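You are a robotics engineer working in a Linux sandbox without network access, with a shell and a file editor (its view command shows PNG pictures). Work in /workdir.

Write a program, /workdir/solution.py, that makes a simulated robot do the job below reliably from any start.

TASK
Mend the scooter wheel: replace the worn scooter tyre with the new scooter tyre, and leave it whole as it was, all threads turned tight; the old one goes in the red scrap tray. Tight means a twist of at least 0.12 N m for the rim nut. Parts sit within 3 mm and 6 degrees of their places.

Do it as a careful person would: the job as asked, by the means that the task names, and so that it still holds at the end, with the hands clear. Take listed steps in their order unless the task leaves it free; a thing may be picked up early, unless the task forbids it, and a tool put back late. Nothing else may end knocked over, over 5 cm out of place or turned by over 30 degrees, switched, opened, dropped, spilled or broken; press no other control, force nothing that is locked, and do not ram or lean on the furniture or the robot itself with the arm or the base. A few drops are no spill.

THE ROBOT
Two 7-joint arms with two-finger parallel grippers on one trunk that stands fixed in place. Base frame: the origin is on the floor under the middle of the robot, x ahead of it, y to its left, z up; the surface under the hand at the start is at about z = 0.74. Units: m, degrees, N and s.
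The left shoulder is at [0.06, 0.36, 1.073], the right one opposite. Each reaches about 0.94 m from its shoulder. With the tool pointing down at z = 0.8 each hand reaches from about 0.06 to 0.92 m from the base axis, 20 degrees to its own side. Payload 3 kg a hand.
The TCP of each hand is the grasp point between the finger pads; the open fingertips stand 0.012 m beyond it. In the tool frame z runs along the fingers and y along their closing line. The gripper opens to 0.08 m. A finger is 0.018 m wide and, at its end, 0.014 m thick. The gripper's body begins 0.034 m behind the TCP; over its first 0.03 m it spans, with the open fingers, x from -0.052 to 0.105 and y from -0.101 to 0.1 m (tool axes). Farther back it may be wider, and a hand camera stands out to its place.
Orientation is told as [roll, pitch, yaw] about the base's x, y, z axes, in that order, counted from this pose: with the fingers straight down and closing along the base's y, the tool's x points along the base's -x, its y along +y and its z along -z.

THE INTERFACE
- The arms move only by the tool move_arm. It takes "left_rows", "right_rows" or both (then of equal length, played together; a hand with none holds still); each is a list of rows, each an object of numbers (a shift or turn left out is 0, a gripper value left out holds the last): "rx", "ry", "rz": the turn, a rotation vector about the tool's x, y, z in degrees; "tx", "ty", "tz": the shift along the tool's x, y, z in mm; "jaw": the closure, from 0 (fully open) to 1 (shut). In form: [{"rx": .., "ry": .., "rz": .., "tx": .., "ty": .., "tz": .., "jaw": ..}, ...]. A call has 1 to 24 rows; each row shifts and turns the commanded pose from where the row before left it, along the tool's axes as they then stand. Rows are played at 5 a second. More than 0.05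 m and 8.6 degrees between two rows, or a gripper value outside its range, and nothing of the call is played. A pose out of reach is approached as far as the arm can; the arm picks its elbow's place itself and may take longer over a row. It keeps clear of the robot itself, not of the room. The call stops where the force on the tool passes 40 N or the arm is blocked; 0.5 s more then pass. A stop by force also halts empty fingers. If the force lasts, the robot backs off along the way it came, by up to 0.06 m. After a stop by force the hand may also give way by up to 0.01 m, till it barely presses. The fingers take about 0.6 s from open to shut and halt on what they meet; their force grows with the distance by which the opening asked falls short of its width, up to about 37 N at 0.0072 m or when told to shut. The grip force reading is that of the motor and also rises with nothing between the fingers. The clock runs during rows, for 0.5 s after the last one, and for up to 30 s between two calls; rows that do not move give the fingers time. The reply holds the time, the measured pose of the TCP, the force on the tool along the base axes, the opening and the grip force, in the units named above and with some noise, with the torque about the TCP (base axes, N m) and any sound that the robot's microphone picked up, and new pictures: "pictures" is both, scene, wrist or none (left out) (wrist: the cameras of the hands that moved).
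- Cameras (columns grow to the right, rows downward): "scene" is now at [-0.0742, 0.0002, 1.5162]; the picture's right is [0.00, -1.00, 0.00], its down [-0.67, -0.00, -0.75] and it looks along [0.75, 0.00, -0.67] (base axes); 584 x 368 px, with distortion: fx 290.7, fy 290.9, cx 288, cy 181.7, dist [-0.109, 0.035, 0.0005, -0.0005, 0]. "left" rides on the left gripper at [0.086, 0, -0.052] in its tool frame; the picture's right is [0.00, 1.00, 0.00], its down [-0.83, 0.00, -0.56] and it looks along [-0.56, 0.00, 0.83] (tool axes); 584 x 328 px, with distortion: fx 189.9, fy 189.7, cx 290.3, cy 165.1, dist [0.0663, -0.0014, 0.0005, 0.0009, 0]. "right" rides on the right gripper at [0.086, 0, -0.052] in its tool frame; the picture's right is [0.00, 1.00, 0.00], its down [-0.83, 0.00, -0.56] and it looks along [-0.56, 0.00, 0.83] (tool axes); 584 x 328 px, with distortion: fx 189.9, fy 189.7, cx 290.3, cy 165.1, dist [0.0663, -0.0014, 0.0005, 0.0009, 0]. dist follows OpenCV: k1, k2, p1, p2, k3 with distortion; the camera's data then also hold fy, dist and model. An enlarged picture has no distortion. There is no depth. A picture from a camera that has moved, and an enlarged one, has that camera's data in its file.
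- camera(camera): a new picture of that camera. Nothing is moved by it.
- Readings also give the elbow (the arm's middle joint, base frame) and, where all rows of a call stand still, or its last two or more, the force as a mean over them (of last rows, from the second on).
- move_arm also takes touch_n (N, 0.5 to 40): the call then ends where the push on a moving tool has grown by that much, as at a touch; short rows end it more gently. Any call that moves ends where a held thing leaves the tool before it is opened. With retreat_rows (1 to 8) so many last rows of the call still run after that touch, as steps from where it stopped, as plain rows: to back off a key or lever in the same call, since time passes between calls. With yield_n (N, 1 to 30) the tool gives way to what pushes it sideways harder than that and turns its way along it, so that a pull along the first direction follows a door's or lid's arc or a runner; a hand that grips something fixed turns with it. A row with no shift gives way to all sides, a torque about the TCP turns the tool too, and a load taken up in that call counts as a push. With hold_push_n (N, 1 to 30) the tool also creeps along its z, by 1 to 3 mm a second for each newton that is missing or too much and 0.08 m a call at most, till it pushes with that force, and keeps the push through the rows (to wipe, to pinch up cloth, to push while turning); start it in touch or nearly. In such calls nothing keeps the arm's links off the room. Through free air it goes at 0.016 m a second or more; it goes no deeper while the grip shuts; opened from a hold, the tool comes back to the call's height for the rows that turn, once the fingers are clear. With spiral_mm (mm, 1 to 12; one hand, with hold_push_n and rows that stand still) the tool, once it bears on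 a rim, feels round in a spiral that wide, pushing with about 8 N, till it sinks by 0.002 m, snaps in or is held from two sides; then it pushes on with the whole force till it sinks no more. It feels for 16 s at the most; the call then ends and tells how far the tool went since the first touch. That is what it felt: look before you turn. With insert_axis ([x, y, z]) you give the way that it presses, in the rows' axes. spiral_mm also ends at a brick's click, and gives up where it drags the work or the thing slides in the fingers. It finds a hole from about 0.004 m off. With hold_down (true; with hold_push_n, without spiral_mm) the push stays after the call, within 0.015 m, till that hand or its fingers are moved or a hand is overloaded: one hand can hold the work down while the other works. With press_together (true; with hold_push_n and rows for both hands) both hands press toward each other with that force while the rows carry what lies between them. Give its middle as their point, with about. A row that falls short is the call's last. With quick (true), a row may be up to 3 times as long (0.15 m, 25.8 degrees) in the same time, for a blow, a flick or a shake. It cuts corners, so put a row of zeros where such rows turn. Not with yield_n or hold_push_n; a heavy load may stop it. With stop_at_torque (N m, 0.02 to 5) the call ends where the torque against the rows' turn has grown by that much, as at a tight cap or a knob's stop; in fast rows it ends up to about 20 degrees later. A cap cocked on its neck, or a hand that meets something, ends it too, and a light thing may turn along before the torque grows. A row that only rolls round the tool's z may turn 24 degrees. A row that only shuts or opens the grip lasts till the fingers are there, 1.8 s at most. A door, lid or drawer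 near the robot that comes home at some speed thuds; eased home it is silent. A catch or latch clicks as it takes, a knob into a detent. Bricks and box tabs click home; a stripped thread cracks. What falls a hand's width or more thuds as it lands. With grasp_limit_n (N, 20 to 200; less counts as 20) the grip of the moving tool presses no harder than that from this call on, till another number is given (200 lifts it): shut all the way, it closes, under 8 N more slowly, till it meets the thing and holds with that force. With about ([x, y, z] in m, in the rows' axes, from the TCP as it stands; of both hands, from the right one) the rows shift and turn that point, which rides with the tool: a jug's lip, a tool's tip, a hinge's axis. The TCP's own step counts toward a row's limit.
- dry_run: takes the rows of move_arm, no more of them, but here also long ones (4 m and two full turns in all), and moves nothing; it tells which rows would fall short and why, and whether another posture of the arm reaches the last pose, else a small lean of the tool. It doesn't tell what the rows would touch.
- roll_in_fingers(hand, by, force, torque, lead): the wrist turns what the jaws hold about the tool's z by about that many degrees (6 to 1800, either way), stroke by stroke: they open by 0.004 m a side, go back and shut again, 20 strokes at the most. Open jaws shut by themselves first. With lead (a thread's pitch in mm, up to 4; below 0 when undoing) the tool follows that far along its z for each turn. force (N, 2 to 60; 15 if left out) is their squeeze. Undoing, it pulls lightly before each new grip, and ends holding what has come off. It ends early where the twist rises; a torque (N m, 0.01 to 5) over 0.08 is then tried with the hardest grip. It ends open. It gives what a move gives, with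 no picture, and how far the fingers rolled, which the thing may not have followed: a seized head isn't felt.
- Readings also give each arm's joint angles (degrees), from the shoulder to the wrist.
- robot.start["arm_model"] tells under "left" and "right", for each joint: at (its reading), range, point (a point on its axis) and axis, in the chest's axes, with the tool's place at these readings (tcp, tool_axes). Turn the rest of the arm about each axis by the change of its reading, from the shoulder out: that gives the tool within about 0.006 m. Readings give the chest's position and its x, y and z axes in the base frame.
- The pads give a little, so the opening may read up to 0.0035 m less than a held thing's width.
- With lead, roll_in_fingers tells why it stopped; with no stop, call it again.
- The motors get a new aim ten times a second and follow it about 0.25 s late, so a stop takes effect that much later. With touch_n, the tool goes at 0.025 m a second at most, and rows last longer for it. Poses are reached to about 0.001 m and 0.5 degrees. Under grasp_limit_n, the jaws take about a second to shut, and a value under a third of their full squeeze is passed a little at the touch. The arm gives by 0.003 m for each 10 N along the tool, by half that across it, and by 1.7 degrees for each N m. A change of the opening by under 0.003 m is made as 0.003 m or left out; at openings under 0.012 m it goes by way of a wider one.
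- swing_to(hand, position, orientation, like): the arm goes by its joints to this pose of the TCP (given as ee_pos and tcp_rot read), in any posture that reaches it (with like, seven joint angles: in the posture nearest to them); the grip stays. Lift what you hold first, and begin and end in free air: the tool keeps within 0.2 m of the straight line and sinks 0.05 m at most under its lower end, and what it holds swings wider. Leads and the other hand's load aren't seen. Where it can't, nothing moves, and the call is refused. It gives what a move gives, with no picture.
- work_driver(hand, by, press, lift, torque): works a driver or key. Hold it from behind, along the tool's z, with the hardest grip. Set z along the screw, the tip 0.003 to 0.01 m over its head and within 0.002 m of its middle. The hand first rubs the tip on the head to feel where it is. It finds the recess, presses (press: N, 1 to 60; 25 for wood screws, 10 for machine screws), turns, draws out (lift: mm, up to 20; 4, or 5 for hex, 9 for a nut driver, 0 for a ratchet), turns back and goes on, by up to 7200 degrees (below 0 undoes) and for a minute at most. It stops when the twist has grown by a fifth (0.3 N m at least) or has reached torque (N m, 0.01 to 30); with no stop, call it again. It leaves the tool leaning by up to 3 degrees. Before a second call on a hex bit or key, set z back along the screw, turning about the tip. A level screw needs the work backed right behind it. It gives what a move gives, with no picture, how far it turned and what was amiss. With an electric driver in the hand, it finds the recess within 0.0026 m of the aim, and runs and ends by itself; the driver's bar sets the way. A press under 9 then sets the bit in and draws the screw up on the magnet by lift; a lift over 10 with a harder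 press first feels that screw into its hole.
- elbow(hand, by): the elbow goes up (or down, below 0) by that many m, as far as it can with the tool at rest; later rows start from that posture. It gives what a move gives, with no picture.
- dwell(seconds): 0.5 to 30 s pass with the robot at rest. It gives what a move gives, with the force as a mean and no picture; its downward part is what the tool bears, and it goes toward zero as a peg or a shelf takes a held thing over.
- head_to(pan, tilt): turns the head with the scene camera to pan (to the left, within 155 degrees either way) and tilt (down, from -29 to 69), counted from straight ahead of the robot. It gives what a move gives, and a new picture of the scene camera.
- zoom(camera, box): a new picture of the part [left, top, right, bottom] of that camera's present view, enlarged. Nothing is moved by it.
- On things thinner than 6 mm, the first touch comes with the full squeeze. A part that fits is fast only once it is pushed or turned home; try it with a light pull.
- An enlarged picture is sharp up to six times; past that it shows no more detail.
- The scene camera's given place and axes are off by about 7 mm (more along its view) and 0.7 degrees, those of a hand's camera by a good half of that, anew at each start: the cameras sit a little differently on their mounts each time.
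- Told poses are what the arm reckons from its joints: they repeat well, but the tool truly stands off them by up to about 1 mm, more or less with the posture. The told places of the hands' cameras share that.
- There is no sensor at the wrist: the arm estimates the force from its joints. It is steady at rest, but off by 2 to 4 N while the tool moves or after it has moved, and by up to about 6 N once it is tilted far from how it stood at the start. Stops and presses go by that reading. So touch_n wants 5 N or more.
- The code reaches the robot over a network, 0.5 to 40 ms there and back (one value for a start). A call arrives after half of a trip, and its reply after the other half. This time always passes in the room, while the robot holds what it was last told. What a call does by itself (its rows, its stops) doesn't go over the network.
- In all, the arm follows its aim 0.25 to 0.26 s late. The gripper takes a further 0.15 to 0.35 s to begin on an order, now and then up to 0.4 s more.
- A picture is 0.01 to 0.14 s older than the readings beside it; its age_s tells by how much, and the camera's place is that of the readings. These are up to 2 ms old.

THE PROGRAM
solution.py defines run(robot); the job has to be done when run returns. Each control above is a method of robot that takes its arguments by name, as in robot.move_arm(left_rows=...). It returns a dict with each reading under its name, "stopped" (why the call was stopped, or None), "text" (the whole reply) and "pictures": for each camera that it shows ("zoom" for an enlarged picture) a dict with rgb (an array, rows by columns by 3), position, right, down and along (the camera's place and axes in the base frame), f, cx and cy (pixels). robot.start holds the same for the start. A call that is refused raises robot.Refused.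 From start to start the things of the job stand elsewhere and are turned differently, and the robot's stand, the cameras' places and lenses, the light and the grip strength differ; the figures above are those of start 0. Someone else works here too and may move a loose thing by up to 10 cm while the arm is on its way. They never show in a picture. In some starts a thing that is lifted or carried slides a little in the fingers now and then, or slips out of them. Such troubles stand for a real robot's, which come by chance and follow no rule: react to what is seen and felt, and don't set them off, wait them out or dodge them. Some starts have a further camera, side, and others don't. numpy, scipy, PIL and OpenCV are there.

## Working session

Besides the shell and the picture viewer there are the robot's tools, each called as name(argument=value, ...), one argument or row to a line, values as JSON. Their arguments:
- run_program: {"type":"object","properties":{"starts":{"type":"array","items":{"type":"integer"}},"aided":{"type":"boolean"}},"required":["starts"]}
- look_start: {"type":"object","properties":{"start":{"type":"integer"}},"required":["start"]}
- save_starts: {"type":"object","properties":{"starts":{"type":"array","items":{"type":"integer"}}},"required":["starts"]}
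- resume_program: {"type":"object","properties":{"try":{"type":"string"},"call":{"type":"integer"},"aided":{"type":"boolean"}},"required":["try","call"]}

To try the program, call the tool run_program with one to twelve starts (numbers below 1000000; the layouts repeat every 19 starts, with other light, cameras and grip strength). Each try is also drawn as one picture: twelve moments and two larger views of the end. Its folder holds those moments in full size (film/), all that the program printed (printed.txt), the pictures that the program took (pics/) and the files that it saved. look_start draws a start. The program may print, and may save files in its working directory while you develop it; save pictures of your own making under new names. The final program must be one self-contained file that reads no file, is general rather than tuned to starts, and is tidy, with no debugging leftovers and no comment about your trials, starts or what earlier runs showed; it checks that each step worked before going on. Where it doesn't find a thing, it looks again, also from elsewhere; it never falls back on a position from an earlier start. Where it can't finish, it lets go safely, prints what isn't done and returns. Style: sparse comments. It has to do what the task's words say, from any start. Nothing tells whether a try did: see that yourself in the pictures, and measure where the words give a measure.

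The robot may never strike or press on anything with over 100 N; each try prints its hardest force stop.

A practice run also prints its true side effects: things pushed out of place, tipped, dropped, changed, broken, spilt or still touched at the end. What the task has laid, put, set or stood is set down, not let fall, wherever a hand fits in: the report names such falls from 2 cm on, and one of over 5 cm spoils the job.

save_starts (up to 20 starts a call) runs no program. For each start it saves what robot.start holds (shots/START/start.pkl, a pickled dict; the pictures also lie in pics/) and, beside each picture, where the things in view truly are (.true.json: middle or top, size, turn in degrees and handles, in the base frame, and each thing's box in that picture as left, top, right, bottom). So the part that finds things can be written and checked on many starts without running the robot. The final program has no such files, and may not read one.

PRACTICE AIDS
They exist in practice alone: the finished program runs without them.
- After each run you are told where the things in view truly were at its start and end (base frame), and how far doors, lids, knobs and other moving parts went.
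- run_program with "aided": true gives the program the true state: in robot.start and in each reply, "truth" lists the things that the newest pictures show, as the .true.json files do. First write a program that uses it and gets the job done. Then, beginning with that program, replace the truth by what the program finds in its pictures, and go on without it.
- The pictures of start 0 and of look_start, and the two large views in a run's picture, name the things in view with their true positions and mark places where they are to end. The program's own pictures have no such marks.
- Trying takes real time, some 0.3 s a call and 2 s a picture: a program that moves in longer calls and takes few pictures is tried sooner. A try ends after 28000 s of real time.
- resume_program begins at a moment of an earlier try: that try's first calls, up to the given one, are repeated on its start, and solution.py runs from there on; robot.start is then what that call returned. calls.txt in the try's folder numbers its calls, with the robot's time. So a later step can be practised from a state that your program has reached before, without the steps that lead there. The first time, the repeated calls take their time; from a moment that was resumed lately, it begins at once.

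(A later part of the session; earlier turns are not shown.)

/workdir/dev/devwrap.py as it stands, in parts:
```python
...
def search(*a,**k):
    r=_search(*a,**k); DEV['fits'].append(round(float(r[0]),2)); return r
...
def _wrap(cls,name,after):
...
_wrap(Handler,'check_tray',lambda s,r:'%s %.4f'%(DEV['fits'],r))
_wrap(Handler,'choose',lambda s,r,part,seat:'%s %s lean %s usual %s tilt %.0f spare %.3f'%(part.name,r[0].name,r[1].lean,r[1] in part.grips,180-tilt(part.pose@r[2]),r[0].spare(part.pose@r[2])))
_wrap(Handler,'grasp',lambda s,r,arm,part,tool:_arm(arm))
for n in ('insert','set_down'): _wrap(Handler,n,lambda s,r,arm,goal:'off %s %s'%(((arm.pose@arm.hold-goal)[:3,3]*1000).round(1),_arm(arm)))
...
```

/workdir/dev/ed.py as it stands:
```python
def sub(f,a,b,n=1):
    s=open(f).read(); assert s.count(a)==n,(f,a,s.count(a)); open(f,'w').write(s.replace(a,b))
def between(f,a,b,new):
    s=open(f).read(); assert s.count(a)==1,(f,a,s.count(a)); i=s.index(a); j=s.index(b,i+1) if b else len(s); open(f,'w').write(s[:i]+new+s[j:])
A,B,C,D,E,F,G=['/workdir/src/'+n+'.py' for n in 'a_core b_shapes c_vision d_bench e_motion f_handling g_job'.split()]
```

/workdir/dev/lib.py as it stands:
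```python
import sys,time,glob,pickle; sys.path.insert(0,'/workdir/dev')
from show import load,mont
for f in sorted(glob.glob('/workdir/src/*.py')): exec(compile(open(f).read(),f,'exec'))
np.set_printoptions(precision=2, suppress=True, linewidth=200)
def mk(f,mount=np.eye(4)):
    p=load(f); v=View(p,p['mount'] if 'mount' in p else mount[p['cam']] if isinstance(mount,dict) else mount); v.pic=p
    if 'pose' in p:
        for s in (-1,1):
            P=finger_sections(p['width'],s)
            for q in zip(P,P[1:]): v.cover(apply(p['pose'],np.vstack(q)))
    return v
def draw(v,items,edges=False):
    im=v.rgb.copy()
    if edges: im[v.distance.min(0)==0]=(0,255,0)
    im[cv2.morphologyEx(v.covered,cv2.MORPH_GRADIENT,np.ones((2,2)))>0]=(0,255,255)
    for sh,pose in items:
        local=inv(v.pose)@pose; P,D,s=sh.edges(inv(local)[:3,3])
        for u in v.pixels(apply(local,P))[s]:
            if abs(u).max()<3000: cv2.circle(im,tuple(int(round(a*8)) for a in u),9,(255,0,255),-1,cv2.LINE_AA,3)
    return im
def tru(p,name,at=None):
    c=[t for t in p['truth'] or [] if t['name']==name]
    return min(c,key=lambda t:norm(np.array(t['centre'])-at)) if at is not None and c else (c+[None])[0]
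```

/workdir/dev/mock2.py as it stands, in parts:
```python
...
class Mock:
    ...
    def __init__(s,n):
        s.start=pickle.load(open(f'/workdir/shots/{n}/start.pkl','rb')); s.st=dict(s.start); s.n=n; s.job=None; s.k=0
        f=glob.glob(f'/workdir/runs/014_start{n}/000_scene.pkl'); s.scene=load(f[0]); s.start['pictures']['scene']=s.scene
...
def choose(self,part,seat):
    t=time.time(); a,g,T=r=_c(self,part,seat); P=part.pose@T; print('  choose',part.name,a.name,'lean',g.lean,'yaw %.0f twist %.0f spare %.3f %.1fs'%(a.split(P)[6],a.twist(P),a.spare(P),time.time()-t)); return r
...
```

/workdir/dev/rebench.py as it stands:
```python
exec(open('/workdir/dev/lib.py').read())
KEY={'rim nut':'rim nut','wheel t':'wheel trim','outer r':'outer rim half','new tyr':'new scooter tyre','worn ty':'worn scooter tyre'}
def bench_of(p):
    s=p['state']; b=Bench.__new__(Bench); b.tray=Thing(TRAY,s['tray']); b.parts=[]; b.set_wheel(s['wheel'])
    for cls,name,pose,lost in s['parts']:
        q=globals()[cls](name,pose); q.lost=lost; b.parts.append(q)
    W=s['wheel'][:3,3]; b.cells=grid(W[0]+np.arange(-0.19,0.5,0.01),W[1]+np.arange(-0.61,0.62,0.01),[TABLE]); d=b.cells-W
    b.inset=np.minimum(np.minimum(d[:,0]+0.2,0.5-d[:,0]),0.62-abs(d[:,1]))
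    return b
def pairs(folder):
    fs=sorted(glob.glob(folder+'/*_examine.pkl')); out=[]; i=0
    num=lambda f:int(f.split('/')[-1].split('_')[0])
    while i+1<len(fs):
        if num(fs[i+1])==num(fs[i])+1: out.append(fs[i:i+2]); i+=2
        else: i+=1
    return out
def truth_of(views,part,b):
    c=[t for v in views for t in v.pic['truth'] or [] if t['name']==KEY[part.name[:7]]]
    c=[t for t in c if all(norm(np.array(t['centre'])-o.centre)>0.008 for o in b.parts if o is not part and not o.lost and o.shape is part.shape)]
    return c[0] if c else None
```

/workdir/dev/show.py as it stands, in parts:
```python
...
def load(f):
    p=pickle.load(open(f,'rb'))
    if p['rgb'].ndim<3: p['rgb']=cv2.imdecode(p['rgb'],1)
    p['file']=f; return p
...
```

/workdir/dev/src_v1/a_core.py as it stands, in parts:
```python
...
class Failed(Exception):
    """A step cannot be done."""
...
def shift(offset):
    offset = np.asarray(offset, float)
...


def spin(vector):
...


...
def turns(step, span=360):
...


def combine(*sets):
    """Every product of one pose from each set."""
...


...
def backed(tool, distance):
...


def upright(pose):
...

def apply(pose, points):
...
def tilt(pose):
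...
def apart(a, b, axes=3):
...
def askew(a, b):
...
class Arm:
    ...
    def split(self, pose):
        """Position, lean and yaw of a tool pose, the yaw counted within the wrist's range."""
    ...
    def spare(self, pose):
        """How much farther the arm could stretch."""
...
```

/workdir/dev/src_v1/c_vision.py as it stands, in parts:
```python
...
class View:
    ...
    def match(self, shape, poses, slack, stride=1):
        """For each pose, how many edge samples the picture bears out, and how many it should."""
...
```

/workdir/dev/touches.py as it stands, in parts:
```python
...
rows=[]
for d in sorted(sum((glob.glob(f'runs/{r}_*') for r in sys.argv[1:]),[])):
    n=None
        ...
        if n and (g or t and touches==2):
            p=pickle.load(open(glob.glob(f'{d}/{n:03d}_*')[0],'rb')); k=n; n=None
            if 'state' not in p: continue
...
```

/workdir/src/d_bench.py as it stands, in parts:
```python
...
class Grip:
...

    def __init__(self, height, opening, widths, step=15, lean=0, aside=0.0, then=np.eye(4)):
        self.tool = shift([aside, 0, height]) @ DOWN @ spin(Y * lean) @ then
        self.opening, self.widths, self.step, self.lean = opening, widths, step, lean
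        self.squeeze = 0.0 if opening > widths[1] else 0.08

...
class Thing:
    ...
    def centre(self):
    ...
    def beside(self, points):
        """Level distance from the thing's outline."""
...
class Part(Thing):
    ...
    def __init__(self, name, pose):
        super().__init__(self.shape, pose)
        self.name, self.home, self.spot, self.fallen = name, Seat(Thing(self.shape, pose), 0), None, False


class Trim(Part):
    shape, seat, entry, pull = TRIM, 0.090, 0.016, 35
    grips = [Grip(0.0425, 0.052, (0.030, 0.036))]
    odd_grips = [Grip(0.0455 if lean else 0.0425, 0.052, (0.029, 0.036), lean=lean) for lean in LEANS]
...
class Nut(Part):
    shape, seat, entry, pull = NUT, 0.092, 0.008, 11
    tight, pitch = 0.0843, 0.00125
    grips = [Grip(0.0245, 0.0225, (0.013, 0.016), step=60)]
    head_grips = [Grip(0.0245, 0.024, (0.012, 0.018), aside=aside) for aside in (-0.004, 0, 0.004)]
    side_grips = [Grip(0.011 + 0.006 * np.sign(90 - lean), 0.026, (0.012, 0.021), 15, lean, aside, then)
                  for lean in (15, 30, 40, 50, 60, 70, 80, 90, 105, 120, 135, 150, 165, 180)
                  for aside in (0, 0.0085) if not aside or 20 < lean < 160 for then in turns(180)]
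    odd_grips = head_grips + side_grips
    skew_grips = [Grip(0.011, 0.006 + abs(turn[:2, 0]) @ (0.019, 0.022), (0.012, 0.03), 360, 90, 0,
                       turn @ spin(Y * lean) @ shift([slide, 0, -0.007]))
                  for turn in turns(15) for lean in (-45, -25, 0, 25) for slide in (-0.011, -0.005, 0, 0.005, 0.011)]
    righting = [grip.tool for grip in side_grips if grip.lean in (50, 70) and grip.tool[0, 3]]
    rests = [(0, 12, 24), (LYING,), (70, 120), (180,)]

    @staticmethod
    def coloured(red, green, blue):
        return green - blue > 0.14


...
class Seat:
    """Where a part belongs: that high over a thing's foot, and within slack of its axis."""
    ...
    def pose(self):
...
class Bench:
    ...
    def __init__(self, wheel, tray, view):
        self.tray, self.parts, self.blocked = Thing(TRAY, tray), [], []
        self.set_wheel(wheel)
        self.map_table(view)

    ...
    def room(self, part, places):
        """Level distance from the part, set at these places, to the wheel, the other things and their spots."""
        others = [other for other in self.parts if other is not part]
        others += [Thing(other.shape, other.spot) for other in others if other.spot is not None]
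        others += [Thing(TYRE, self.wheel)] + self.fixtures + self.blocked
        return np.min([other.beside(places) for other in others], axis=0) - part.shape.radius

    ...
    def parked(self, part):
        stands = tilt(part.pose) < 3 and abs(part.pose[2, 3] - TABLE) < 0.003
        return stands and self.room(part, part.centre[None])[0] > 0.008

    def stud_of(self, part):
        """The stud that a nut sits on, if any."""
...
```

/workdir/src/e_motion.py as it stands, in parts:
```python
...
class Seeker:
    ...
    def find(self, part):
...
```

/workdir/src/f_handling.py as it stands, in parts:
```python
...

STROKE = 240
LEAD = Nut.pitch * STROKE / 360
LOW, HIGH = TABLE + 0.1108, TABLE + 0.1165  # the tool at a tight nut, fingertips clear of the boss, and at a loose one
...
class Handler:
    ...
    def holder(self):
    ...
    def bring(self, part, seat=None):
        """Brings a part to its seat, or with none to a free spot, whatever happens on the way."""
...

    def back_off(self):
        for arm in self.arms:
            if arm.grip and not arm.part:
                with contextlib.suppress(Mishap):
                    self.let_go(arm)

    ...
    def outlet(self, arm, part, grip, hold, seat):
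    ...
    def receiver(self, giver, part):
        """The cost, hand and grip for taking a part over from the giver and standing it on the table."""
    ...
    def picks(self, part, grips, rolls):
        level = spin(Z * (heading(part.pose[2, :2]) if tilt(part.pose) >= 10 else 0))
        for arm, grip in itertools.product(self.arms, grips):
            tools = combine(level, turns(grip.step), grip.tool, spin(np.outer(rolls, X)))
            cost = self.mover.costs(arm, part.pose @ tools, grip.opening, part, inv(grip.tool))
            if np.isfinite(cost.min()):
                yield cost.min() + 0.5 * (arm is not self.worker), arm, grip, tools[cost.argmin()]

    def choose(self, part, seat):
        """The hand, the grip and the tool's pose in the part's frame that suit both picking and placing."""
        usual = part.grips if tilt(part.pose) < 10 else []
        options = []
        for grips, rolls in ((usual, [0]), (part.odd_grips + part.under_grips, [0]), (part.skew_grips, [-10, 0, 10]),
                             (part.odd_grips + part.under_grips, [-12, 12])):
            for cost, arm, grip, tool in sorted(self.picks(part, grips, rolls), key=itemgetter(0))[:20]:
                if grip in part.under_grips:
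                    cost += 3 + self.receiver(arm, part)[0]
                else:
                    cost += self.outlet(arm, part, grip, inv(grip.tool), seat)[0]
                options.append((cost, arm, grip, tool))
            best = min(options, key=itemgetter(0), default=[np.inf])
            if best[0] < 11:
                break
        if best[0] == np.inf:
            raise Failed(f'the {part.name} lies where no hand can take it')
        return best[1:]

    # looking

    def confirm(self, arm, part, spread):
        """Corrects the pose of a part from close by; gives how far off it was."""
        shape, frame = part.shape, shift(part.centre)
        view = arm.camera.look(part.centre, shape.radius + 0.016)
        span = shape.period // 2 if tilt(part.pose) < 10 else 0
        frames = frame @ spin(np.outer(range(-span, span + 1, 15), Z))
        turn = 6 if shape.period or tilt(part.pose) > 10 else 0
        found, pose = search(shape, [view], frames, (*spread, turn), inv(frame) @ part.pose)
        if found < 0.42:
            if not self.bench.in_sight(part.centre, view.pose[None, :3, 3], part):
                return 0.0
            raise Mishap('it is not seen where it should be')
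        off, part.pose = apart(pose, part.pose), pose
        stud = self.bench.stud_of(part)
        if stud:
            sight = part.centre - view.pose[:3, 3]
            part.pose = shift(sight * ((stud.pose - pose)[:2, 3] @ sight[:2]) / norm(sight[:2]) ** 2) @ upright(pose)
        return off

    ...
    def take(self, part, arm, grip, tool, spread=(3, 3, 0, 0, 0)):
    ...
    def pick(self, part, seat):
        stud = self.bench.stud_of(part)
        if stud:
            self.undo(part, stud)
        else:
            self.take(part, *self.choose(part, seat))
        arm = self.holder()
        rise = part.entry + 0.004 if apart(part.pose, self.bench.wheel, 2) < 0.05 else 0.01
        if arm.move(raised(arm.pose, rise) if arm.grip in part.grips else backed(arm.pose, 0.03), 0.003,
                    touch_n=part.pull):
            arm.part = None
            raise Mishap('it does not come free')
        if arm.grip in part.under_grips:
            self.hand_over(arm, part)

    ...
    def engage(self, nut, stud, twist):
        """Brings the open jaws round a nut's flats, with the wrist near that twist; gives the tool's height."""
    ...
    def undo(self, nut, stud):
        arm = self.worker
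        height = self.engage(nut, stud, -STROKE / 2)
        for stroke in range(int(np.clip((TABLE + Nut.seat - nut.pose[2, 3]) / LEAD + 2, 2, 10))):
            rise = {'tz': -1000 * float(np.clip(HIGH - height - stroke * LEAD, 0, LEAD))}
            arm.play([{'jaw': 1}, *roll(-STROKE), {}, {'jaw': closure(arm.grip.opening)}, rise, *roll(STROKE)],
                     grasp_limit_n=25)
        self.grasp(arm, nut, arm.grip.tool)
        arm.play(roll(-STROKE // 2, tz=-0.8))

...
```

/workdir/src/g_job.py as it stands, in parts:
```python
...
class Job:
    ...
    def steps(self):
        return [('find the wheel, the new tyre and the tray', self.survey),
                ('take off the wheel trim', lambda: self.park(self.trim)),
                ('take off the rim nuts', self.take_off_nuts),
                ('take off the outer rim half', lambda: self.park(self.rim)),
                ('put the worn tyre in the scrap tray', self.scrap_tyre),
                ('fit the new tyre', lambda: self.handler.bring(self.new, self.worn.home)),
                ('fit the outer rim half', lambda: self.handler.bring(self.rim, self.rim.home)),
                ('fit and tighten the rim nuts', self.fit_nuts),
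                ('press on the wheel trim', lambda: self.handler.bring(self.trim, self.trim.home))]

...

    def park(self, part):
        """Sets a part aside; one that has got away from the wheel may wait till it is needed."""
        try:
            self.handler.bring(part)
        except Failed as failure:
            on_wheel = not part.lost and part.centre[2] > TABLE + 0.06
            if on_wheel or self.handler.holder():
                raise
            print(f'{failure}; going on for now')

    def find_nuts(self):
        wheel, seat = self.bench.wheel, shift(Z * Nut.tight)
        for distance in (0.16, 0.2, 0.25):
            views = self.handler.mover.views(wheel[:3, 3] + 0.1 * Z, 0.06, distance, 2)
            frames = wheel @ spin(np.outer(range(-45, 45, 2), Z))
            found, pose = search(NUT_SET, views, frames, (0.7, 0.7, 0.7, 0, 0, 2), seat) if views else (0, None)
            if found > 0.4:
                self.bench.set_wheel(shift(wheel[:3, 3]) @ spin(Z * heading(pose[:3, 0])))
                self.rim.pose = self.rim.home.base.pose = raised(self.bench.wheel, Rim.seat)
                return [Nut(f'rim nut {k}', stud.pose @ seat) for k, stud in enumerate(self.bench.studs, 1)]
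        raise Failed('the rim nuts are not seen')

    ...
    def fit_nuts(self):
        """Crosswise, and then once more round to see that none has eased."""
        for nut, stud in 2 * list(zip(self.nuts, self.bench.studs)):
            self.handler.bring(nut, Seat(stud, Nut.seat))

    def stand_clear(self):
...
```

```bash
cd /workdir && cat > /tmp/e.py <<'E'
exec(open('/workdir/dev/ed.py').read())
sub(F,'''        off, part.pose = apart(pose, part.pose), pose
        stud = self.bench.stud_of(part)
        if stud:
            sight = part.centre - view.pose[:3, 3]
            part.pose = shift(sight * ((stud.pose - pose)[:2, 3] @ sight[:2]) / norm(sight[:2]) ** 2) @ upright(pose)
''','''        alike = combine(pose, turns(shape.period or 360))
        off, part.pose = apart(pose, part.pose), alike[askew(alike, part.pose).argmin()]
        stud = self.bench.stud_of(part)
        if stud:
            sight = part.centre - view.pose[:3, 3]
            onto_stud = sight * ((stud.pose - pose)[:2, 3] @ sight[:2]) / norm(sight[:2]) ** 2
            part.pose = shift(onto_stud) @ upright(part.pose)
''')
sub(F,'''        arm = self.worker
        height = self.engage(nut, stud, -STROKE / 2)
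        for stroke in range(int(np.clip((TABLE + Nut.seat - nut.pose[2, 3]) / LEAD + 2, 2, 10))):
''','''        arm, strokes = self.worker, int(np.clip((TABLE + Nut.seat - nut.pose[2, 3]) / LEAD + 2, 2, 10))
        height = self.engage(nut, stud, -STROKE / 2)
        for stroke in range(strokes):
''')
sub(D,"(0.013, 0.016), step=60","(0.013, 0.017), step=60")
E
python3 /tmp/e.py; cat dev/mc.py; cat > /tmp/t.py <<'E'
import re,glob,numpy as np
rows=[]
for d in sorted(glob.glob('/workdir/runs/01[689]_*')+glob.glob('/workdir/runs/020_*')):
    L=open(d+'/log.txt').read().split('\n'); W=None; fresh=False
    for i,l in enumerate(L):
        m=re.search(r'calibrate_hand .*\] \[(.*?)\]',l)
        if m: W=np.array(m[1].split(),float)
        if re.match(r'rim nut \d: it (slipped|is not seen)',l): fresh=True; nat='DROP' not in ''.join(L[i-3:i])
        m=re.match(r'rim nut \d: found at \[(.*?)\], tilted by (\d+)',l)
        if m and fresh:
            fresh=False; p=np.array(m[1].split(),float)-W
            nxt=[x for x in L[i:i+12] if 'choose' in x or 'jaws stopped' in x or 'fingers met' in x or 'no hand' in x][:2]
            rows.append((round(p[2],2)>0.05,round(np.hypot(*p[:2]),3),p.round(3).tolist(),int(m[2]),'NAT' if nat else '',d[-12:],' '.join(re.sub(r'.*choose (rim nut \d )?|usual|spare.*|rim nut \d','',x).strip()[:34] for x in nxt)))
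print(len(rows),sum(r[3]<10 for r in rows))
for r in sorted(rows):
    if r[3]>10 or (not r[0] and r[1]<0.16): print(*r[1:])
E
python3 /tmp/t.py
```

```text
"""Monte Carlo of the rescue planner on saved bench states: mc.py where count"""
exec(open('/workdir/dev/rebench.py').read())
import collections
def handler_of(f):
    p=load(f); b=bench_of(p); arms=[]
    for k,name in enumerate(('left','right')):
        a=Arm.__new__(Arm); a.name=name; a.side=1-2*k; a.shoulder=np.array([0.06,0.36*a.side,1.073]); a.shunned=[]; a.part=None; a.rest=shift([0.36,0.56*a.side,1.08])@DOWN
        a.link=type('L',(),dict(state={name+'_ee_pos':a.rest[:3,3],name+'_tcp_rot':[0,0,0],name+'_width':0.08})); arms.append(a)
        a.camera=type('C',(),dict(fixing=shift([0.086,0,-0.052])))
    return Handler(arms,min(arms,key=lambda a:norm(b.wheel[:3,3]-a.shoulder)),None,b)
def lying(h,nut,where,rng):
    b=h.bench
    while True:
        if where=='plate': r,z=0.055*rng.random()**.5,0.824
        else: r,z=rng.uniform(0.09,0.26),TABLE
        a=rng.uniform(0,360); at=b.wheel[:3,3]+r*spin(Z*a)[:3,0]
        if abs(at[0]-b.wheel[0,3])>0.15: continue
        R=spin(Z*rng.uniform(0,360))@spin(Y*{'head':180,'stand':0}.get(where,95)); pose=shift([*at[:2],z-apply(R,NUT.skin)[:,2].min()])@R@spin(Z*rng.uniform(0,60))
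        if b.gap(apply(pose,NUT.skin),nut).min()>-0.0004: return pose
if __name__=='__main__':
    where=sys.argv[1]; rng=np.random.default_rng(1); out=collections.Counter(); t=time.time()
    fs=sorted(glob.glob('runs/016_start*/0'+('1[7-9]' if where=='plate' else '2[0-7]')+'_confirm.pkl')+glob.glob('runs/016_start*/025_confirm.pkl'))
    for i in range(int(sys.argv[2])):
        h=handler_of(rng.choice(fs)); nut=[p for p in h.bench.parts if p.shape is NUT][0]; nut.pose=first=lying(h,nut,where,rng); story=[]
        for step in range(5):
            try: arm,grip,tool=h.choose(nut,None)
            except Failed: story.append('NOGRIP'); break
            goal=h.outlet(arm,nut,grip,inv(grip.tool),None)[1]; story.append('end' if grip in nut.skew_grips else 'side'); nut.pose=goal
            if tilt(goal)<30: break
            if tilt(goal)<90: R=spin(Z*heading(goal[:3,2]))@spin(Y*95); nut.pose=shift([*goal[:2,3],TABLE-apply(R,NUT.skin)[:,2].min()])@R
        out[' '.join(story)]+=1
        if len(story)>3 or 'NOGRIP' in story[where!='stand':]:
            c=(first@NUT.middle)[:3,3]; d=c-h.bench.wheel[:3,3]; print(story,h.bench.wheel[:2,3],(nut.pose-h.bench.wheel)[:2,3],grip.lean,'r %.0f az %.0f axis-radial %.0f room %.0f'%(1000*norm(d[:2]),heading(d),wrap(heading(first[:3,2])-heading(d)),1000*h.bench.room(nut,c[None])[0]))
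    print(where,out,'%.0fs'%(time.time()-t))
124 77
0.113 [-0.002, 0.113, 0.011] 0  /018_start58 left lean -15  False tilt 15 : the fingers met something on the
0.114 [-0.067, 0.092, 0.011] 0 NAT /018_start59 -> EXC the  lies where no hand can take i
0.114 [-0.013, 0.113, 0.011] 0  /018_start57 left lean -15  False tilt 15 : the fingers met something on the
0.115 [-0.026, 0.112, 0.009] 98  /019_start79 left lean 90  False tilt 29
0.116 [-0.069, 0.093, 0.011] 0  /018_start59 left lean -15  False tilt 15 : the fingers met something on the
0.118 [-0.07, -0.095, 0.011] 0  /018_start66 left lean 15  False tilt 15 left lean -15  False tilt 15
0.118 [-0.07, -0.095, 0.011] 0 NAT /018_start66 left lean -15  False tilt 15 : the fingers met something on the
0.118 [-0.07, -0.095, 0.011] 0 NAT /018_start66 left lean 15  False tilt 15
0.118 [-0.07, -0.095, 0.011] 0 NAT /018_start66 left lean 15  False tilt 15 left lean 0  True tilt 0
0.118 [-0.07, -0.095, 0.011] 0 NAT /018_start66 left lean 15  False tilt 15 left lean 15  False tilt 15
0.118 [-0.07, -0.095, 0.011] 0 NAT /018_start66 left lean 15  False tilt 15 left lean 15  False tilt 15
0.118 [-0.07, -0.095, 0.011] 0 NAT /018_start66 left lean 15  False tilt 15 left lean 15  False tilt 15
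0.118 [-0.07, -0.095, 0.011] 0 NAT /018_start66 left lean 15  False tilt 15 left lean 15  False tilt 15
0.119 [-0.071, -0.095, 0.011] 0 NAT /018_start66 left lean 15  False tilt 15 left lean 15  False tilt 15
0.119 [-0.071, -0.095, 0.011] 0 NAT /018_start66 left lean 15  False tilt 15 left lean 15  False tilt 15
0.119 [0.027, 0.116, 0.011] 0  /018_start65 left lean 0  True tilt 0
0.121 [0.039, 0.115, 0.01] 98  /018_start61 -> EXC the  lies where no hand can take i
0.122 [-0.056, -0.108, 0.011] 0  /018_start66 left lean 45  False tilt 45
0.125 [-0.029, -0.122, 0.01] 98  /019_start82 left lean 135  False tilt 37
0.125 [-0.008, -0.125, 0.011] 0  /018_start70 
0.126 [0.026, 0.124, 0.009] 97 NAT /019_start77 left lean 90  False tilt 25 : the fingers met something on the
0.128 [-0.043, -0.121, 0.011] 0  /019_start79 left lean 90  False tilt 25
0.132 [-0.075, -0.109, 0.011] 0  /018_start66 left lean 45  False tilt 45
0.133 [0.03, 0.13, 0.011] 0  /019_start84 left lean 105  False tilt 5
0.135 [-0.058, 0.122, 0.011] 0  /018_start59 left lean -15  False tilt 15
0.138 [-0.059, -0.125, 0.01] 90  /019_start79 left lean 90  False tilt 25
0.142 [-0.068, -0.125, 0.011] 99 NAT 020_start100 right lean 90  False tilt 31 : the jaws stopped at 0.0000 m, wh
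0.145 [-0.01, 0.145, 0.011] 0  /018_start58 left lean -90  False tilt 6
0.147 [-0.032, 0.144, 0.011] 0  /019_start77 left lean 0  False tilt 0 left lean 90  False tilt 25
0.149 [-0.01, 0.149, 0.011] 0  /019_start80 left lean 0  False tilt 0
0.15 [0.035, 0.146, 0.009] 96  /018_start63 -> EXC the  lies where no hand can take i
0.151 [-0.092, -0.119, 0.011] 0  /018_start66 left lean 0  True tilt 0 outer rim half left lean 0  True t
0.158 [-0.06, 0.146, 0.009] 93  /019_start84 left lean 90  False tilt 3 : the jaws stopped at 0.0000 m, wh
0.159 [0.064, -0.146, 0.009] 95  /018_start73 right lean 75  False tilt 20
0.163 [0.037, 0.158, 0.009] 96 NAT 020_start110 left lean 90  False tilt 6
0.164 [0.041, -0.159, 0.01] 86 NAT /018_start73 right lean -90  False tilt 4
0.166 [-0.125, 0.109, 0.009] 96  /019_start86 left lean 150  False tilt 54
0.166 [-0.037, 0.162, 0.009] 100  /019_start84 left lean 105  False tilt 5
0.166 [0.039, -0.161, 0.009] 91 NAT /018_start73 right lean 60  False tilt 31 right lean 90  False tilt 4
0.166 [0.039, -0.161, 0.009] 94 NAT /018_start73 right lean 90  False tilt 4
0.166 [0.039, -0.161, 0.011] 94 NAT /018_start73 right lean 60  False tilt 34 right lean 90  False tilt 2
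0.167 [0.039, -0.162, 0.009] 92 NAT /018_start73 right lean 90  False tilt 2 right lean 90  False tilt 5
0.173 [0.019, -0.172, 0.013] 90  /019_start79 right lean 90  False tilt 27
0.176 [-0.081, 0.157, 0.008] 96  /019_start77 left lean 90  False tilt 6
0.188 [0.118, 0.147, 0.009] 94  /018_start63 left lean -75  False tilt 19 left lean -90  False tilt 6
0.195 [-0.079, -0.178, 0.009] 94 NAT /019_start79 right lean 70  False tilt 24
0.198 [0.056, 0.19, 0.009] 97 NAT /019_start86 left lean 70  False tilt 27
0.201 [-0.08, 0.184, 0.009] 96  /018_start58 left lean -90  False tilt 6
0.204 [0.002, 0.204, 0.008] 102  /019_start76 left lean 90  False tilt 6
0.224 [0.043, 0.22, 0.008] 97 NAT 020_start104 left lean 70  False tilt 27
0.264 [-0.15, -0.217, 0.008] 96  /019_start77 left lean 80  False tilt 16
0.264 [-0.067, 0.256, 0.008] 95 NAT /019_start84 left lean 50  False tilt 45
0.264 [-0.036, 0.261, 0.009] 97 NAT /019_start80 left lean 50  False tilt 47
0.274 [-0.017, 0.273, 0.009] 90  /019_start80 left lean 60  False tilt 30 left lean 50  False tilt 47
0.429 [-0.016, 0.428, 0.009] 101  /019_start86 left lean 105  False tilt 4
0.469 [-0.036, 0.468, 0.008] 93  /019_start80 left lean 70  False tilt 23
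0.022 [0.015, 0.016, 0.103] 51 NAT /016_start44 left lean 30  False tilt 23
0.022 [0.019, 0.011, 0.106] 101 NAT /016_start44 left lean -105  False tilt 4
0.025 [0.025, -0.001, 0.096] 133 NAT /019_start78 -> EXC stopped: the  lies where no hand c
0.026 [0.02, -0.016, 0.062] 90  /019_start85 -> EXC stopped: the  lies where no hand c
0.028 [-0.028, -0.003, 0.094] 99  /018_start70 -> EXC stopped: the  lies where no hand c
0.032 [-0.025, -0.02, 0.105] 26  /019_start80 left lean 15  False tilt 14 left lean 0  False tilt 23
0.033 [-0.021, -0.026, 0.106] 19  /018_start60 left lean 15  False tilt 13
0.033 [0.032, -0.008, 0.092] 96  /018_start59 -> EXC stopped: the  lies where no hand c
0.041 [0.038, 0.014, 0.091] 93  /019_start78 left lean 90  False tilt 23 : the jaws stopped at 0.0000 m, wh
0.045 [-0.011, 0.044, 0.094] 98 NAT 020_start106 left lean 105  False tilt 7
0.046 [-0.006, 0.046, 0.093] 93  /018_start61 left lean -90  False tilt 3
0.046 [0.007, -0.046, 0.092] 95  /018_start73 right lean 45  False tilt 50
0.054 [-0.026, 0.047, 0.093] 96  /018_start60 left lean 45  False tilt 51 outer rim half left lean 0  True t
0.06 [-0.053, 0.028, 0.093] 91  /018_start61 left lean -90  False tilt 1
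0.065 [-0.048, 0.044, 0.091] 110  /019_start82 left lean 50  False tilt 60
0.076 [0.033, -0.068, 0.089] 100  /018_start73 right lean 90  False tilt 10 right lean -90  False tilt 4
```

```bash
cd /workdir && cat > dev/oddgrips.py <<'E'
exec(open('/workdir/dev/rebench.py').read())
import re
rows=[]
for d in sorted(sum((glob.glob(f'runs/{r}_*') for r in sys.argv[1:]),[])):
    L=open(d+'/log.txt').read().split('\n'); name=None
    for i,l in enumerate(L):
        m=re.search(r'choose (rim nut \d) \w+ lean (\d+) usual False tilt (\d+)',l)
        if m: name,lean,tl=m[1],m[2],m[3]
        elif 'choose' in l: name=None
        m=re.search(r'confirm #(\d+).*?\[([\d.]+)\]',l)
        if m: n=int(m[1]); sc=m[2]
        g=re.search(r'grasp [lr] \[(.*?)\].* w ([\d.]+)',l)
        if g and name:
            p=pickle.load(open(glob.glob(f'{d}/{n:03d}_*')[0],'rb')); b=bench_of(p); q=[q for q in b.parts if q.name==name][0]
            T=backed(p['pose'],-HOVER); h=inv(T)@q.pose@NUT.middle; T[:3,3]=np.array(g[1].split(),float); t=tru(p,'rim nut',q.centre)
            tc=(apply(inv(T),np.array([t['centre']]))[0]*1000).round().tolist() if t else None
            after=[re.sub(r'.*(tilted by|rim nut \d:)','',x)[:22] for x in L[i+1:i+14] if not x.startswith(' ')][:1]
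            rows.append((round(abs(h[1,2]),1),'axis',h[:3,2].round(1).tolist(),'c',(h[:3,3]*1000).round().tolist(),'true',tc,'lean',lean,'tilt',tl,'w',g[2],sc,d[5:],n,after)); name=None
for r in sorted(rows,key=lambda r:r[0]): print(*r)
E
python3 dev/oddgrips.py 019 020 | sed 's/\.0\([],]\)/\1/g'
```

```text
0.0 axis [-1, 0, -0] c [-1, 1, 8] true [1, 0, 8] lean 90 tilt 6 w 0.0161 0.82 019_start77 43 [' 96 degrees']
0.0 axis [-0.8, 0, -0.6] c [-2, -0, 11] true [-1, -1, 11] lean 50 tilt 46 w 0.0164 0.79 019_start77 48 [' 0 degrees']
0.0 axis [1, 0, -0.2] c [-5, -0, 8] true [-4, -0, 8] lean 80 tilt 16 w 0.0161 0.85 019_start77 57 [' 0 degrees']
0.0 axis [0, -0, -1] c [-4, 0, 13] true [-3, -1, 13] lean 0 tilt 0 w 0.0157 0.87 019_start77 66 [' it slipped out of the']
0.0 axis [0.9, -0, -0.3] c [-4, -0, 10] true [-3, -1, 12] lean 70 tilt 26 w 0.0162 0.86 019_start79 41 [' 0 degrees']
0.0 axis [0.9, 0, -0.3] c [-2, -1, 11] true [-4, -2, 11] lean 70 tilt 24 w 0.0162 0.88 019_start79 83 [' the right hand cannot']
0.0 axis [1, -0, 0] c [-2, 0, 8] true [-1, -2, 12] lean 90 tilt 18 w 0.0142 0.66 019_start79 145 [' 0 degrees']
0.0 axis [0.5, -0, -0.9] c [4, 0, 10] true [3, 1, 9] lean 30 tilt 30 w 0.0165 0.84 019_start79 156 ['DROP rim nut 4 row 4']
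0.0 axis [0, -0, -1] c [-4, 0, 14] true [-4, 0, 13] lean 0 tilt 0 w 0.0145 0.84 019_start80 35 ['DROP rim nut 2 row 1']
0.0 axis [0.3, -0, -1] c [-2, -0, 7] true [0, -1, 5] lean 15 tilt 14 w 0.0151 0.89 019_start80 42 [' it does not come free']
0.0 axis [-0, 0, -1] c [-3, 0, 14] true [-3, -0, 13] lean 0 tilt 23 w 0.0144 0.82 019_start80 46 ['DROP rim nut 3 row 6']
0.0 axis [0.9, 0, -0.5] c [-1, -1, 11] true [-1, -0, 9] lean 60 tilt 30 w 0.0164 0.81 019_start80 53 [' it slipped out of the']
0.0 axis [-0.8, 0, -0.6] c [-1, 1, 9] true [-1, -1, 10] lean 50 tilt 47 w 0.0165 0.8 019_start80 57 [' something lies on its']
0.0 axis [0.9, -0, -0.3] c [-3, 0, 9] true [-2, -1, 9] lean 70 tilt 23 w 0.0164 0.77 019_start80 123 [' something lies on its']
0.0 axis [0.8, 0, -0.6] c [1, -1, 10] true [3, 1, 11] lean 50 tilt 60 w 0.0164 0.73 019_start82 52 [' 0 degrees']
0.0 axis [0.7, -0, 0.7] c [-2, 0, 10] true [-2, 0, 12] lean 135 tilt 37 w 0.0164 0.84 019_start82 62 [' something lies on its']
0.0 axis [-1, 0, -0] c [-0, -0, 8] true [0, -1, 8] lean 90 tilt 9 w 0.0162 0.81 019_start82 68 [' 97 degrees']
0.0 axis [-0.9, 0, -0.5] c [1, 0, 10] true [2, -1, 10] lean 60 tilt 37 w 0.0164 0.84 019_start82 73 [' 0 degrees']
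0.0 axis [-1, -0, 0.3] c [-4, -1, 9] true [-3, 0, 10] lean 105 tilt 5 w 0.0179 0.82 019_start84 35 [' 92 degrees']
0.0 axis [-1, 0, -0] c [-1, -1, 9] true [0, -0, 9] lean 90 tilt 2 w 0.0175 0.79 019_start84 40 [' it slipped out of the']
0.0 axis [-0.8, -0, -0.6] c [-1, 1, 9] true [1, 0, 11] lean 50 tilt 45 w 0.0164 0.86 019_start84 44 [' 0 degrees']
0.0 axis [0.9, 0, -0.3] c [-3, 0, 10] true [-2, -0, 9] lean 70 tilt 26 w 0.0164 0.84 019_start84 70 [' 0 degrees']
0.0 axis [0, -0, -1] c [5, -0, 14] true [3, 1, 13] lean 0 tilt 0 w 0.0144 0.77 019_start86 40 ['DROP rim nut 3 row 3']
0.0 axis [0.5, 0, 0.9] c [-4, -0, 10] true [-4, 1, 10] lean 150 tilt 54 w 0.0171 0.84 019_start86 55 [' 101 degrees']
0.0 axis [0.9, -0, -0.3] c [-3, -0, 10] true [-1, -0, 9] lean 70 tilt 31 w 0.0163 0.61 019_start86 60 [' 0 degrees']
0.0 axis [0.9, -0, -0.3] c [-3, -0, 10] true [-2, -1, 9] lean 70 tilt 27 w 0.0163 0.82 019_start86 101 [' 0 degrees']
0.0 axis [-1, 0, 0.3] c [-4, -0, 10] true [-4, 1, 9] lean 105 tilt 4 w 0.0179 0.74 019_start86 120 [' 96 degrees']
0.0 axis [-0.9, -0, -0.5] c [0, 0, 11] true [1, 0, 10] lean 60 tilt 36 w 0.0163 0.8 019_start86 125 [' 0 degrees']
0.0 axis [0.9, -0, -0.3] c [-3, -0, 11] true [-2, 0, 8] lean 70 tilt 27 w 0.0165 0.85 020_start104 47 [' 0 degrees']
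0.0 axis [1, -0, 0.3] c [3, 1, 10] true [4, -1, 11] lean 105 tilt 7 w 0.0177 0.87 020_start106 26 [' 100 degrees']
0.0 axis [0.9, 0, -0.3] c [-3, 0, 11] true [-3, 0, 11] lean 70 tilt 30 w 0.0162 0.73 020_start106 31 [' 0 degrees']
0.0 axis [0.3, 0, -1] c [-1, -0, 7] true [-0, -1, 6] lean 15 tilt 15 w 0.0147 0.83 020_start106 62 []
0.0 axis [0, 0, -1] c [-4, -1, 13] true [-3, 1, 13] lean 0 tilt 0 w 0.0158 0.89 020_start110 26 ['done: take off the rim']
0.0 axis [0.9, -0, -0.3] c [-3, -0, 10] true [-3, -0, 9] lean 70 tilt 26 w 0.0162 0.87 020_start110 54 [' 0 degrees']
0.5 axis [-0.8, 0.5, -0.4] c [5, 0, 7] true [4, -0, 9] lean 90 tilt 25 w 0.0145 0.75 019_start79 54 [' 0 degrees']
0.5 axis [0.9, -0.5, 0] c [5, 0, 6] true [5, -1, 7] lean 90 tilt 6 w 0.0175 0.85 020_start110 49 [' 96 degrees']
0.7 axis [-0.6, -0.7, 0.3] c [11, -1, 8] true [12, 1, 6] lean 90 tilt 23 w 0.0000 0.64 019_start78 118 [' the jaws stopped at 0']
0.7 axis [-0.7, 0.7, -0] c [-12, 0, 8] true [-9, 4, 6] lean 90 tilt 3 w 0.0175 0.59 019_start78 123 [' it slipped out of the']
0.7 axis [-0.7, 0.7, 0] c [-10, 0, 6] true [-12, 1, 8] lean 90 tilt 3 w 0.0000 0.77 019_start84 66 [' the jaws stopped at 0']
0.8 axis [-0.5, -0.8, 0.1] c [-11, 0, 7] true [-10, 1, 6] lean 90 tilt 6 w 0.0216 0.75 019_start76 32 ['stopped: there is no p']
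0.8 axis [0.5, 0.8, -0.4] c [11, 1, 8] true [9, 1, 12] lean 90 tilt 27 w 0.0215 0.76 019_start79 138 [' 101 degrees']
0.9 axis [-0.2, 0.9, -0.3] c [-11, 1, 6] true [-13, 3, 7] lean 90 tilt 30 w 0.0213 0.8 019_start77 91 ['stopped: there is no p']
0.9 axis [0.5, -0.9, -0.1] c [10, 2, 7] true [7, 1, 9] lean 90 tilt 29 w 0.0218 0.84 019_start79 36 [' 96 degrees']
0.9 axis [0.5, -0.9, -0.2] c [10, 1, 8] true [13, -0, 8] lean 90 tilt 31 w 0.0000 0.3 020_start100 56 [' the jaws stopped at 0']
1.0 axis [-0, -1, -0.2] c [10, -1, 7] true [13, -8, 13] lean 90 tilt 29 w 0.0784 0.29 019_start77 79 [' the jaws stopped at 0']
```

```bash
cd /workdir && cat > /tmp/e.py <<'E'
exec(open('/workdir/dev/ed.py').read())
sub(D,'''    def __init__(self, height, opening, widths, step=15, lean=0, aside=0.0, then=np.eye(4)):
        self.tool = shift([aside, 0, height]) @ DOWN @ spin(Y * lean) @ then
        self.opening, self.widths, self.step, self.lean = opening, widths, step, lean
''','''    def __init__(self, height, opening, widths, step=15, lean=0, aside=0.0, then=np.eye(4), risk=0.0):
        self.tool = shift([aside, 0, height]) @ DOWN @ spin(Y * lean) @ then
        self.opening, self.widths, self.step, self.lean, self.risk = opening, widths, step, lean, risk
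''')
sub(D,'''                       turn @ spin(Y * lean) @ shift([slide, 0, -0.007]))
                  for turn in turns(15) for lean in (-45, -25, 0, 25) for slide in (-0.011, -0.005, 0, 0.005, 0.011)]''',
'''                       turn @ spin(Y * lean) @ shift([slide / 1000, 0, -0.007]), risk=(slide / 9) ** 4)
                  for turn in turns(15) for lean in (-45, -25, 0, 25) for slide in (-11, -7, -3, 3, 7, 11)]''')
sub(D,"        self.tray, self.parts, self.blocked = Thing(TRAY, tray), [], []","        self.tray, self.parts, self.blocked, self.kept_clear = Thing(TRAY, tray), [], [], []")
sub(D,"self.fixtures + self.blocked\n","self.fixtures + self.blocked + self.kept_clear\n")
sub(D,'''        stands = tilt(part.pose) < 3 and abs(part.pose[2, 3] - TABLE) < 0.003
        return stands and self.room''','''        return part.stands and self.room''')
sub(D,'''Seat(Thing(self.shape, pose), 0), None, False
''','''Seat(Thing(self.shape, pose), 0), None, False

    @property
    def stands(self):
        return not self.lost and tilt(self.pose) < 3 and abs(self.pose[2, 3] - TABLE) < 0.003
''')
sub(F,"yield cost.min() + 0.5 * (arm is not self.worker), arm","yield cost.min() + grip.risk + 0.5 * (arm is not self.worker), arm")
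between(F,"    def choose(self, part, seat):","    # looking",'''    def choose(self, part, seat, at_a_pinch):
        """The cost, the hand, the grip and the tool's pose in the part's frame that suit picking and placing."""
        odd, options = part.odd_grips + part.under_grips, [(np.inf,)]
        tiers = [(part.grips if tilt(part.pose) < 10 else [], [0]), (odd, [0])]
        if at_a_pinch:
            tiers += [(part.skew_grips, [-10, 0, 10]), (odd, [-12, 12])]
        for grips, rolls in tiers:
            for cost, arm, grip, tool in sorted(self.picks(part, grips, rolls), key=itemgetter(0))[:20]:
                if grip in part.under_grips:
                    cost += 3 + self.receiver(arm, part)[0]
                else:
                    cost += self.outlet(arm, part, grip, inv(grip.tool), seat)[0]
                options.append((cost, arm, grip, tool))
            best = min(options, key=itemgetter(0))
            if best[0] < AWKWARD:
                break
        return best

''')
sub(F,'''            self.take(part, *self.choose(part, seat))
''','''            cost, *choice = self.choose(part, seat, at_a_pinch=False)
            if cost > AWKWARD:
                self.make_room(part)
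                cost, *choice = self.choose(part, seat, at_a_pinch=True)
            if not choice:
                raise Failed(f'the {part.name} lies where no hand can take it')
            self.take(part, *choice)
''')
sub(F,"STROKE = 240\n","AWKWARD = 11\nSTROKE = 240\n")
sub(F,'''    def back_off(self):''','''    def attempt(self, part, seat=None):
        """Like bring, but a part that is in no one's way may wait till it is needed."""
        try:
            self.bring(part, seat)
        except Failed as failure:
            covers_wheel = part.shape is not NUT and not part.lost and part.centre[2] > TABLE + 0.06
            if covers_wheel or self.holder():
                raise
            part.lost = part.lost or part.shape is NUT
            print(f'{failure}; going on for now')

    def make_room(self, part):
        """Parks the small parts that stand close to this one farther off."""
        zone = Thing(RIM if part.shape is NUT else TYRE, shift(part.centre))
        close = [other for other in self.bench.parts if other is not part and other.shape is not TYRE
                 and other.stands and zone.beside(other.centre[None])[0] < other.shape.radius]
        if close and not self.bench.kept_clear:
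            self.bench.kept_clear = [zone]
            for other in close:
                self.attempt(other)
            self.bench.kept_clear = []
            self.seeker.find(part)

    def back_off(self):''')
between(G,"    def park(self, part):","    def find_nuts(self):","")
s=open(G).read().replace("self.park(","self.handler.attempt("); open(G,'w').write(s)
sub(G,'''        for nut, stud in 2 * list(zip(self.nuts, self.bench.studs)):
            self.handler.bring(nut, Seat(stud, Nut.seat))
''','''        for bring in (self.handler.attempt, self.handler.bring):
            for nut, stud in zip(self.nuts, self.bench.studs):
                bring(nut, Seat(stud, Nut.seat))
''')
W='/workdir/dev/devwrap.py'
between(W,"_wrap(Handler,'choose'","_wrap(Handler,'grasp'","_wrap(Handler,'choose',lambda s,r,part,seat,at_a_pinch:'%s %s lean %s usual %s tilt %.0f spare %.3f cost %.1f risk %.1f'%(part.name,r[1].name,r[2].lean,r[2] in part.grips,180-tilt(part.pose@r[3]),r[1].spare(part.pose@r[3]),r[0],r[2].risk) if len(r)>1 else 'none')\n")
sub('/workdir/dev/rebench.py',"b.parts=[];","b.parts=[]; b.blocked=[]; b.kept_clear=[];")
sub('/workdir/dev/mc.py','''            try: arm,grip,tool=h.choose(nut,None)
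            except Failed: story.append('NOGRIP'); break
''','''            r=h.choose(nut,None,False)
            if r[0]>AWKWARD:
                close=[o for o in h.bench.parts if o is not nut and o.shape is not TYRE and o.stands and norm((o.centre-nut.centre)[:2])<0.063+o.shape.radius]
                if close: story.append('room')
                h.bench.kept_clear=[Thing(RIM,shift(nut.centre))]
                for o in close:
                    q=h.choose(o,None,True)
                    if len(q)>1: o.pose=h.outlet(q[1],o,q[2],inv(q[2].tool),None)[1]
                    else: story.append('stuck')
                h.bench.kept_clear=[]
                r=h.choose(nut,None,True)
            if len(r)==1: story.append('NOGRIP'); break
            arm,grip,tool=r[1:]
''')
sub('/workdir/dev/mc.py',"story.append('end' if","story.append('end%.0f'%grip.risk if")
between('/workdir/dev/mc.py',"    fs=sorted(","    for i in range(int","""    fs=sorted(glob.glob('runs/020_start*/0'+('1[7-9]' if where=='plate' else '4[3-8]')+'_confirm.pkl'))
""")
E
python3 /tmp/e.py; grep -n "choose" dev/mock2.py; export OMP_NUM_THREADS=1 OPENBLAS_NUM_THREADS=1; (python3 dev/mc.py table 130 & python3 dev/mc.py stand 120; wait)
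```

```text
32:_c=Handler.choose
33:def choose(self,part,seat):
34:    t=time.time(); a,g,T=r=_c(self,part,seat); P=part.pose@T; print('  choose',part.name,a.name,'lean',g.lean,'yaw %.0f twist %.0f spare %.3f %.1fs'%(a.split(P)[6],a.twist(P),a.spare(P),time.time()-t)); return r
35:Handler.choose=choose
['NOGRIP'] [0.74 0.03] [ 0.07 -0.11] 15 r 134 az -58 axis-radial 58 room 26
['NOGRIP'] [0.74 0.03] [ 0.05 -0.09] 0 r 101 az -63 axis-radial 63 room -8
['NOGRIP'] [0.74 0.03] [ 0.1  -0.07] 0 r 126 az -34 axis-radial 34 room 17
['NOGRIP'] [0.79 0.13] [ 0.08 -0.11] 0 r 135 az -54 axis-radial 54 room 25
['NOGRIP'] [0.74 0.03] [0.09 0.1 ] 15 r 137 az 48 axis-radial -48 room 22
['NOGRIP'] [0.79 0.13] [ 0.13 -0.11] 30 r 169 az -42 axis-radial 42 room 54
['NOGRIP'] [ 0.74 -0.07] [ 0.1  -0.02] 30 r 106 az -13 axis-radial 13 room -3
['NOGRIP'] [0.74 0.08] [ 0.09 -0.05] 0 r 104 az -26 axis-radial 26 room -5
['NOGRIP'] [0.74 0.08] [0.14 0.09] 0 r 169 az 33 axis-radial -33 room 39
['NOGRIP'] [0.74 0.08] [ 0.03 -0.09] 0 r 95 az -69 axis-radial 69 room -13
['NOGRIP'] [0.74 0.08] [0.14 0.05] 30 r 152 az 21 axis-radial -21 room 38
['NOGRIP'] [ 0.74 -0.07] [0.09 0.05] 30 r 102 az 29 axis-radial -29 room -7
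['NOGRIP'] [0.74 0.03] [ 0.11 -0.02] 0 r 111 az -12 axis-radial 12 room 2
['NOGRIP'] [ 0.74 -0.02] [0.1  0.08] 30 r 124 az 37 axis-radial -37 room 14
['NOGRIP'] [0.74 0.03] [ 0.14 -0.03] 0 r 139 az -13 axis-radial 13 room 30
['NOGRIP'] [0.74 0.08] [0.11 0.05] 15 r 120 az 26 axis-radial -26 room 11
['NOGRIP'] [0.74 0.08] [0.1  0.09] 0 r 133 az 40 axis-radial -40 room 19
['NOGRIP'] [0.74 0.03] [ 0.08 -0.11] 0 r 130 az -54 axis-radial 54 room 21
['NOGRIP'] [0.74 0.03] [ 0.14 -0.04] 90 r 140 az -15 axis-radial 15 room 31
['NOGRIP'] [ 0.74 -0.02] [ 0.15 -0.01] 15 r 148 az -2 axis-radial 2 room 32
['NOGRIP'] [ 0.74 -0.07] [0.11 0.05] 0 r 119 az 27 axis-radial -27 room 10
stand Counter({'side': 97, 'NOGRIP': 21, 'room side': 1, 'end0': 1}) 104s
['room', 'side', 'side', 'side'] [0.74 0.03] [-0.07  0.31] 70 r 126 az -104 axis-radial -178 room 18
['side', 'side', 'side', 'side', 'side'] [ 0.74 -0.07] [-0.08 -0.49] 90 r 144 az 166 axis-radial 155 room 35
['room', 'NOGRIP'] [ 0.74 -0.07] [-0.05  0.1 ] 70 r 104 az 113 axis-radial -133 room -5
['room', 'end0', 'side', 'side'] [0.74 0.03] [0.05 0.3 ] 60 r 140 az -97 axis-radial 110 room 31
table Counter({'side': 32, 'NOGRIP': 31, 'side side': 21, 'end0 side': 17, 'room end0 side': 13, 'room side': 4, 'room side side': 3, 'end0': 2, 'end0 side side': 1, 'side side side': 1, 'room side side side': 1, 'side side side side side': 1, 'room NOGRIP': 1, 'room end0 side side': 1, 'end2 side': 1}) 301s
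```

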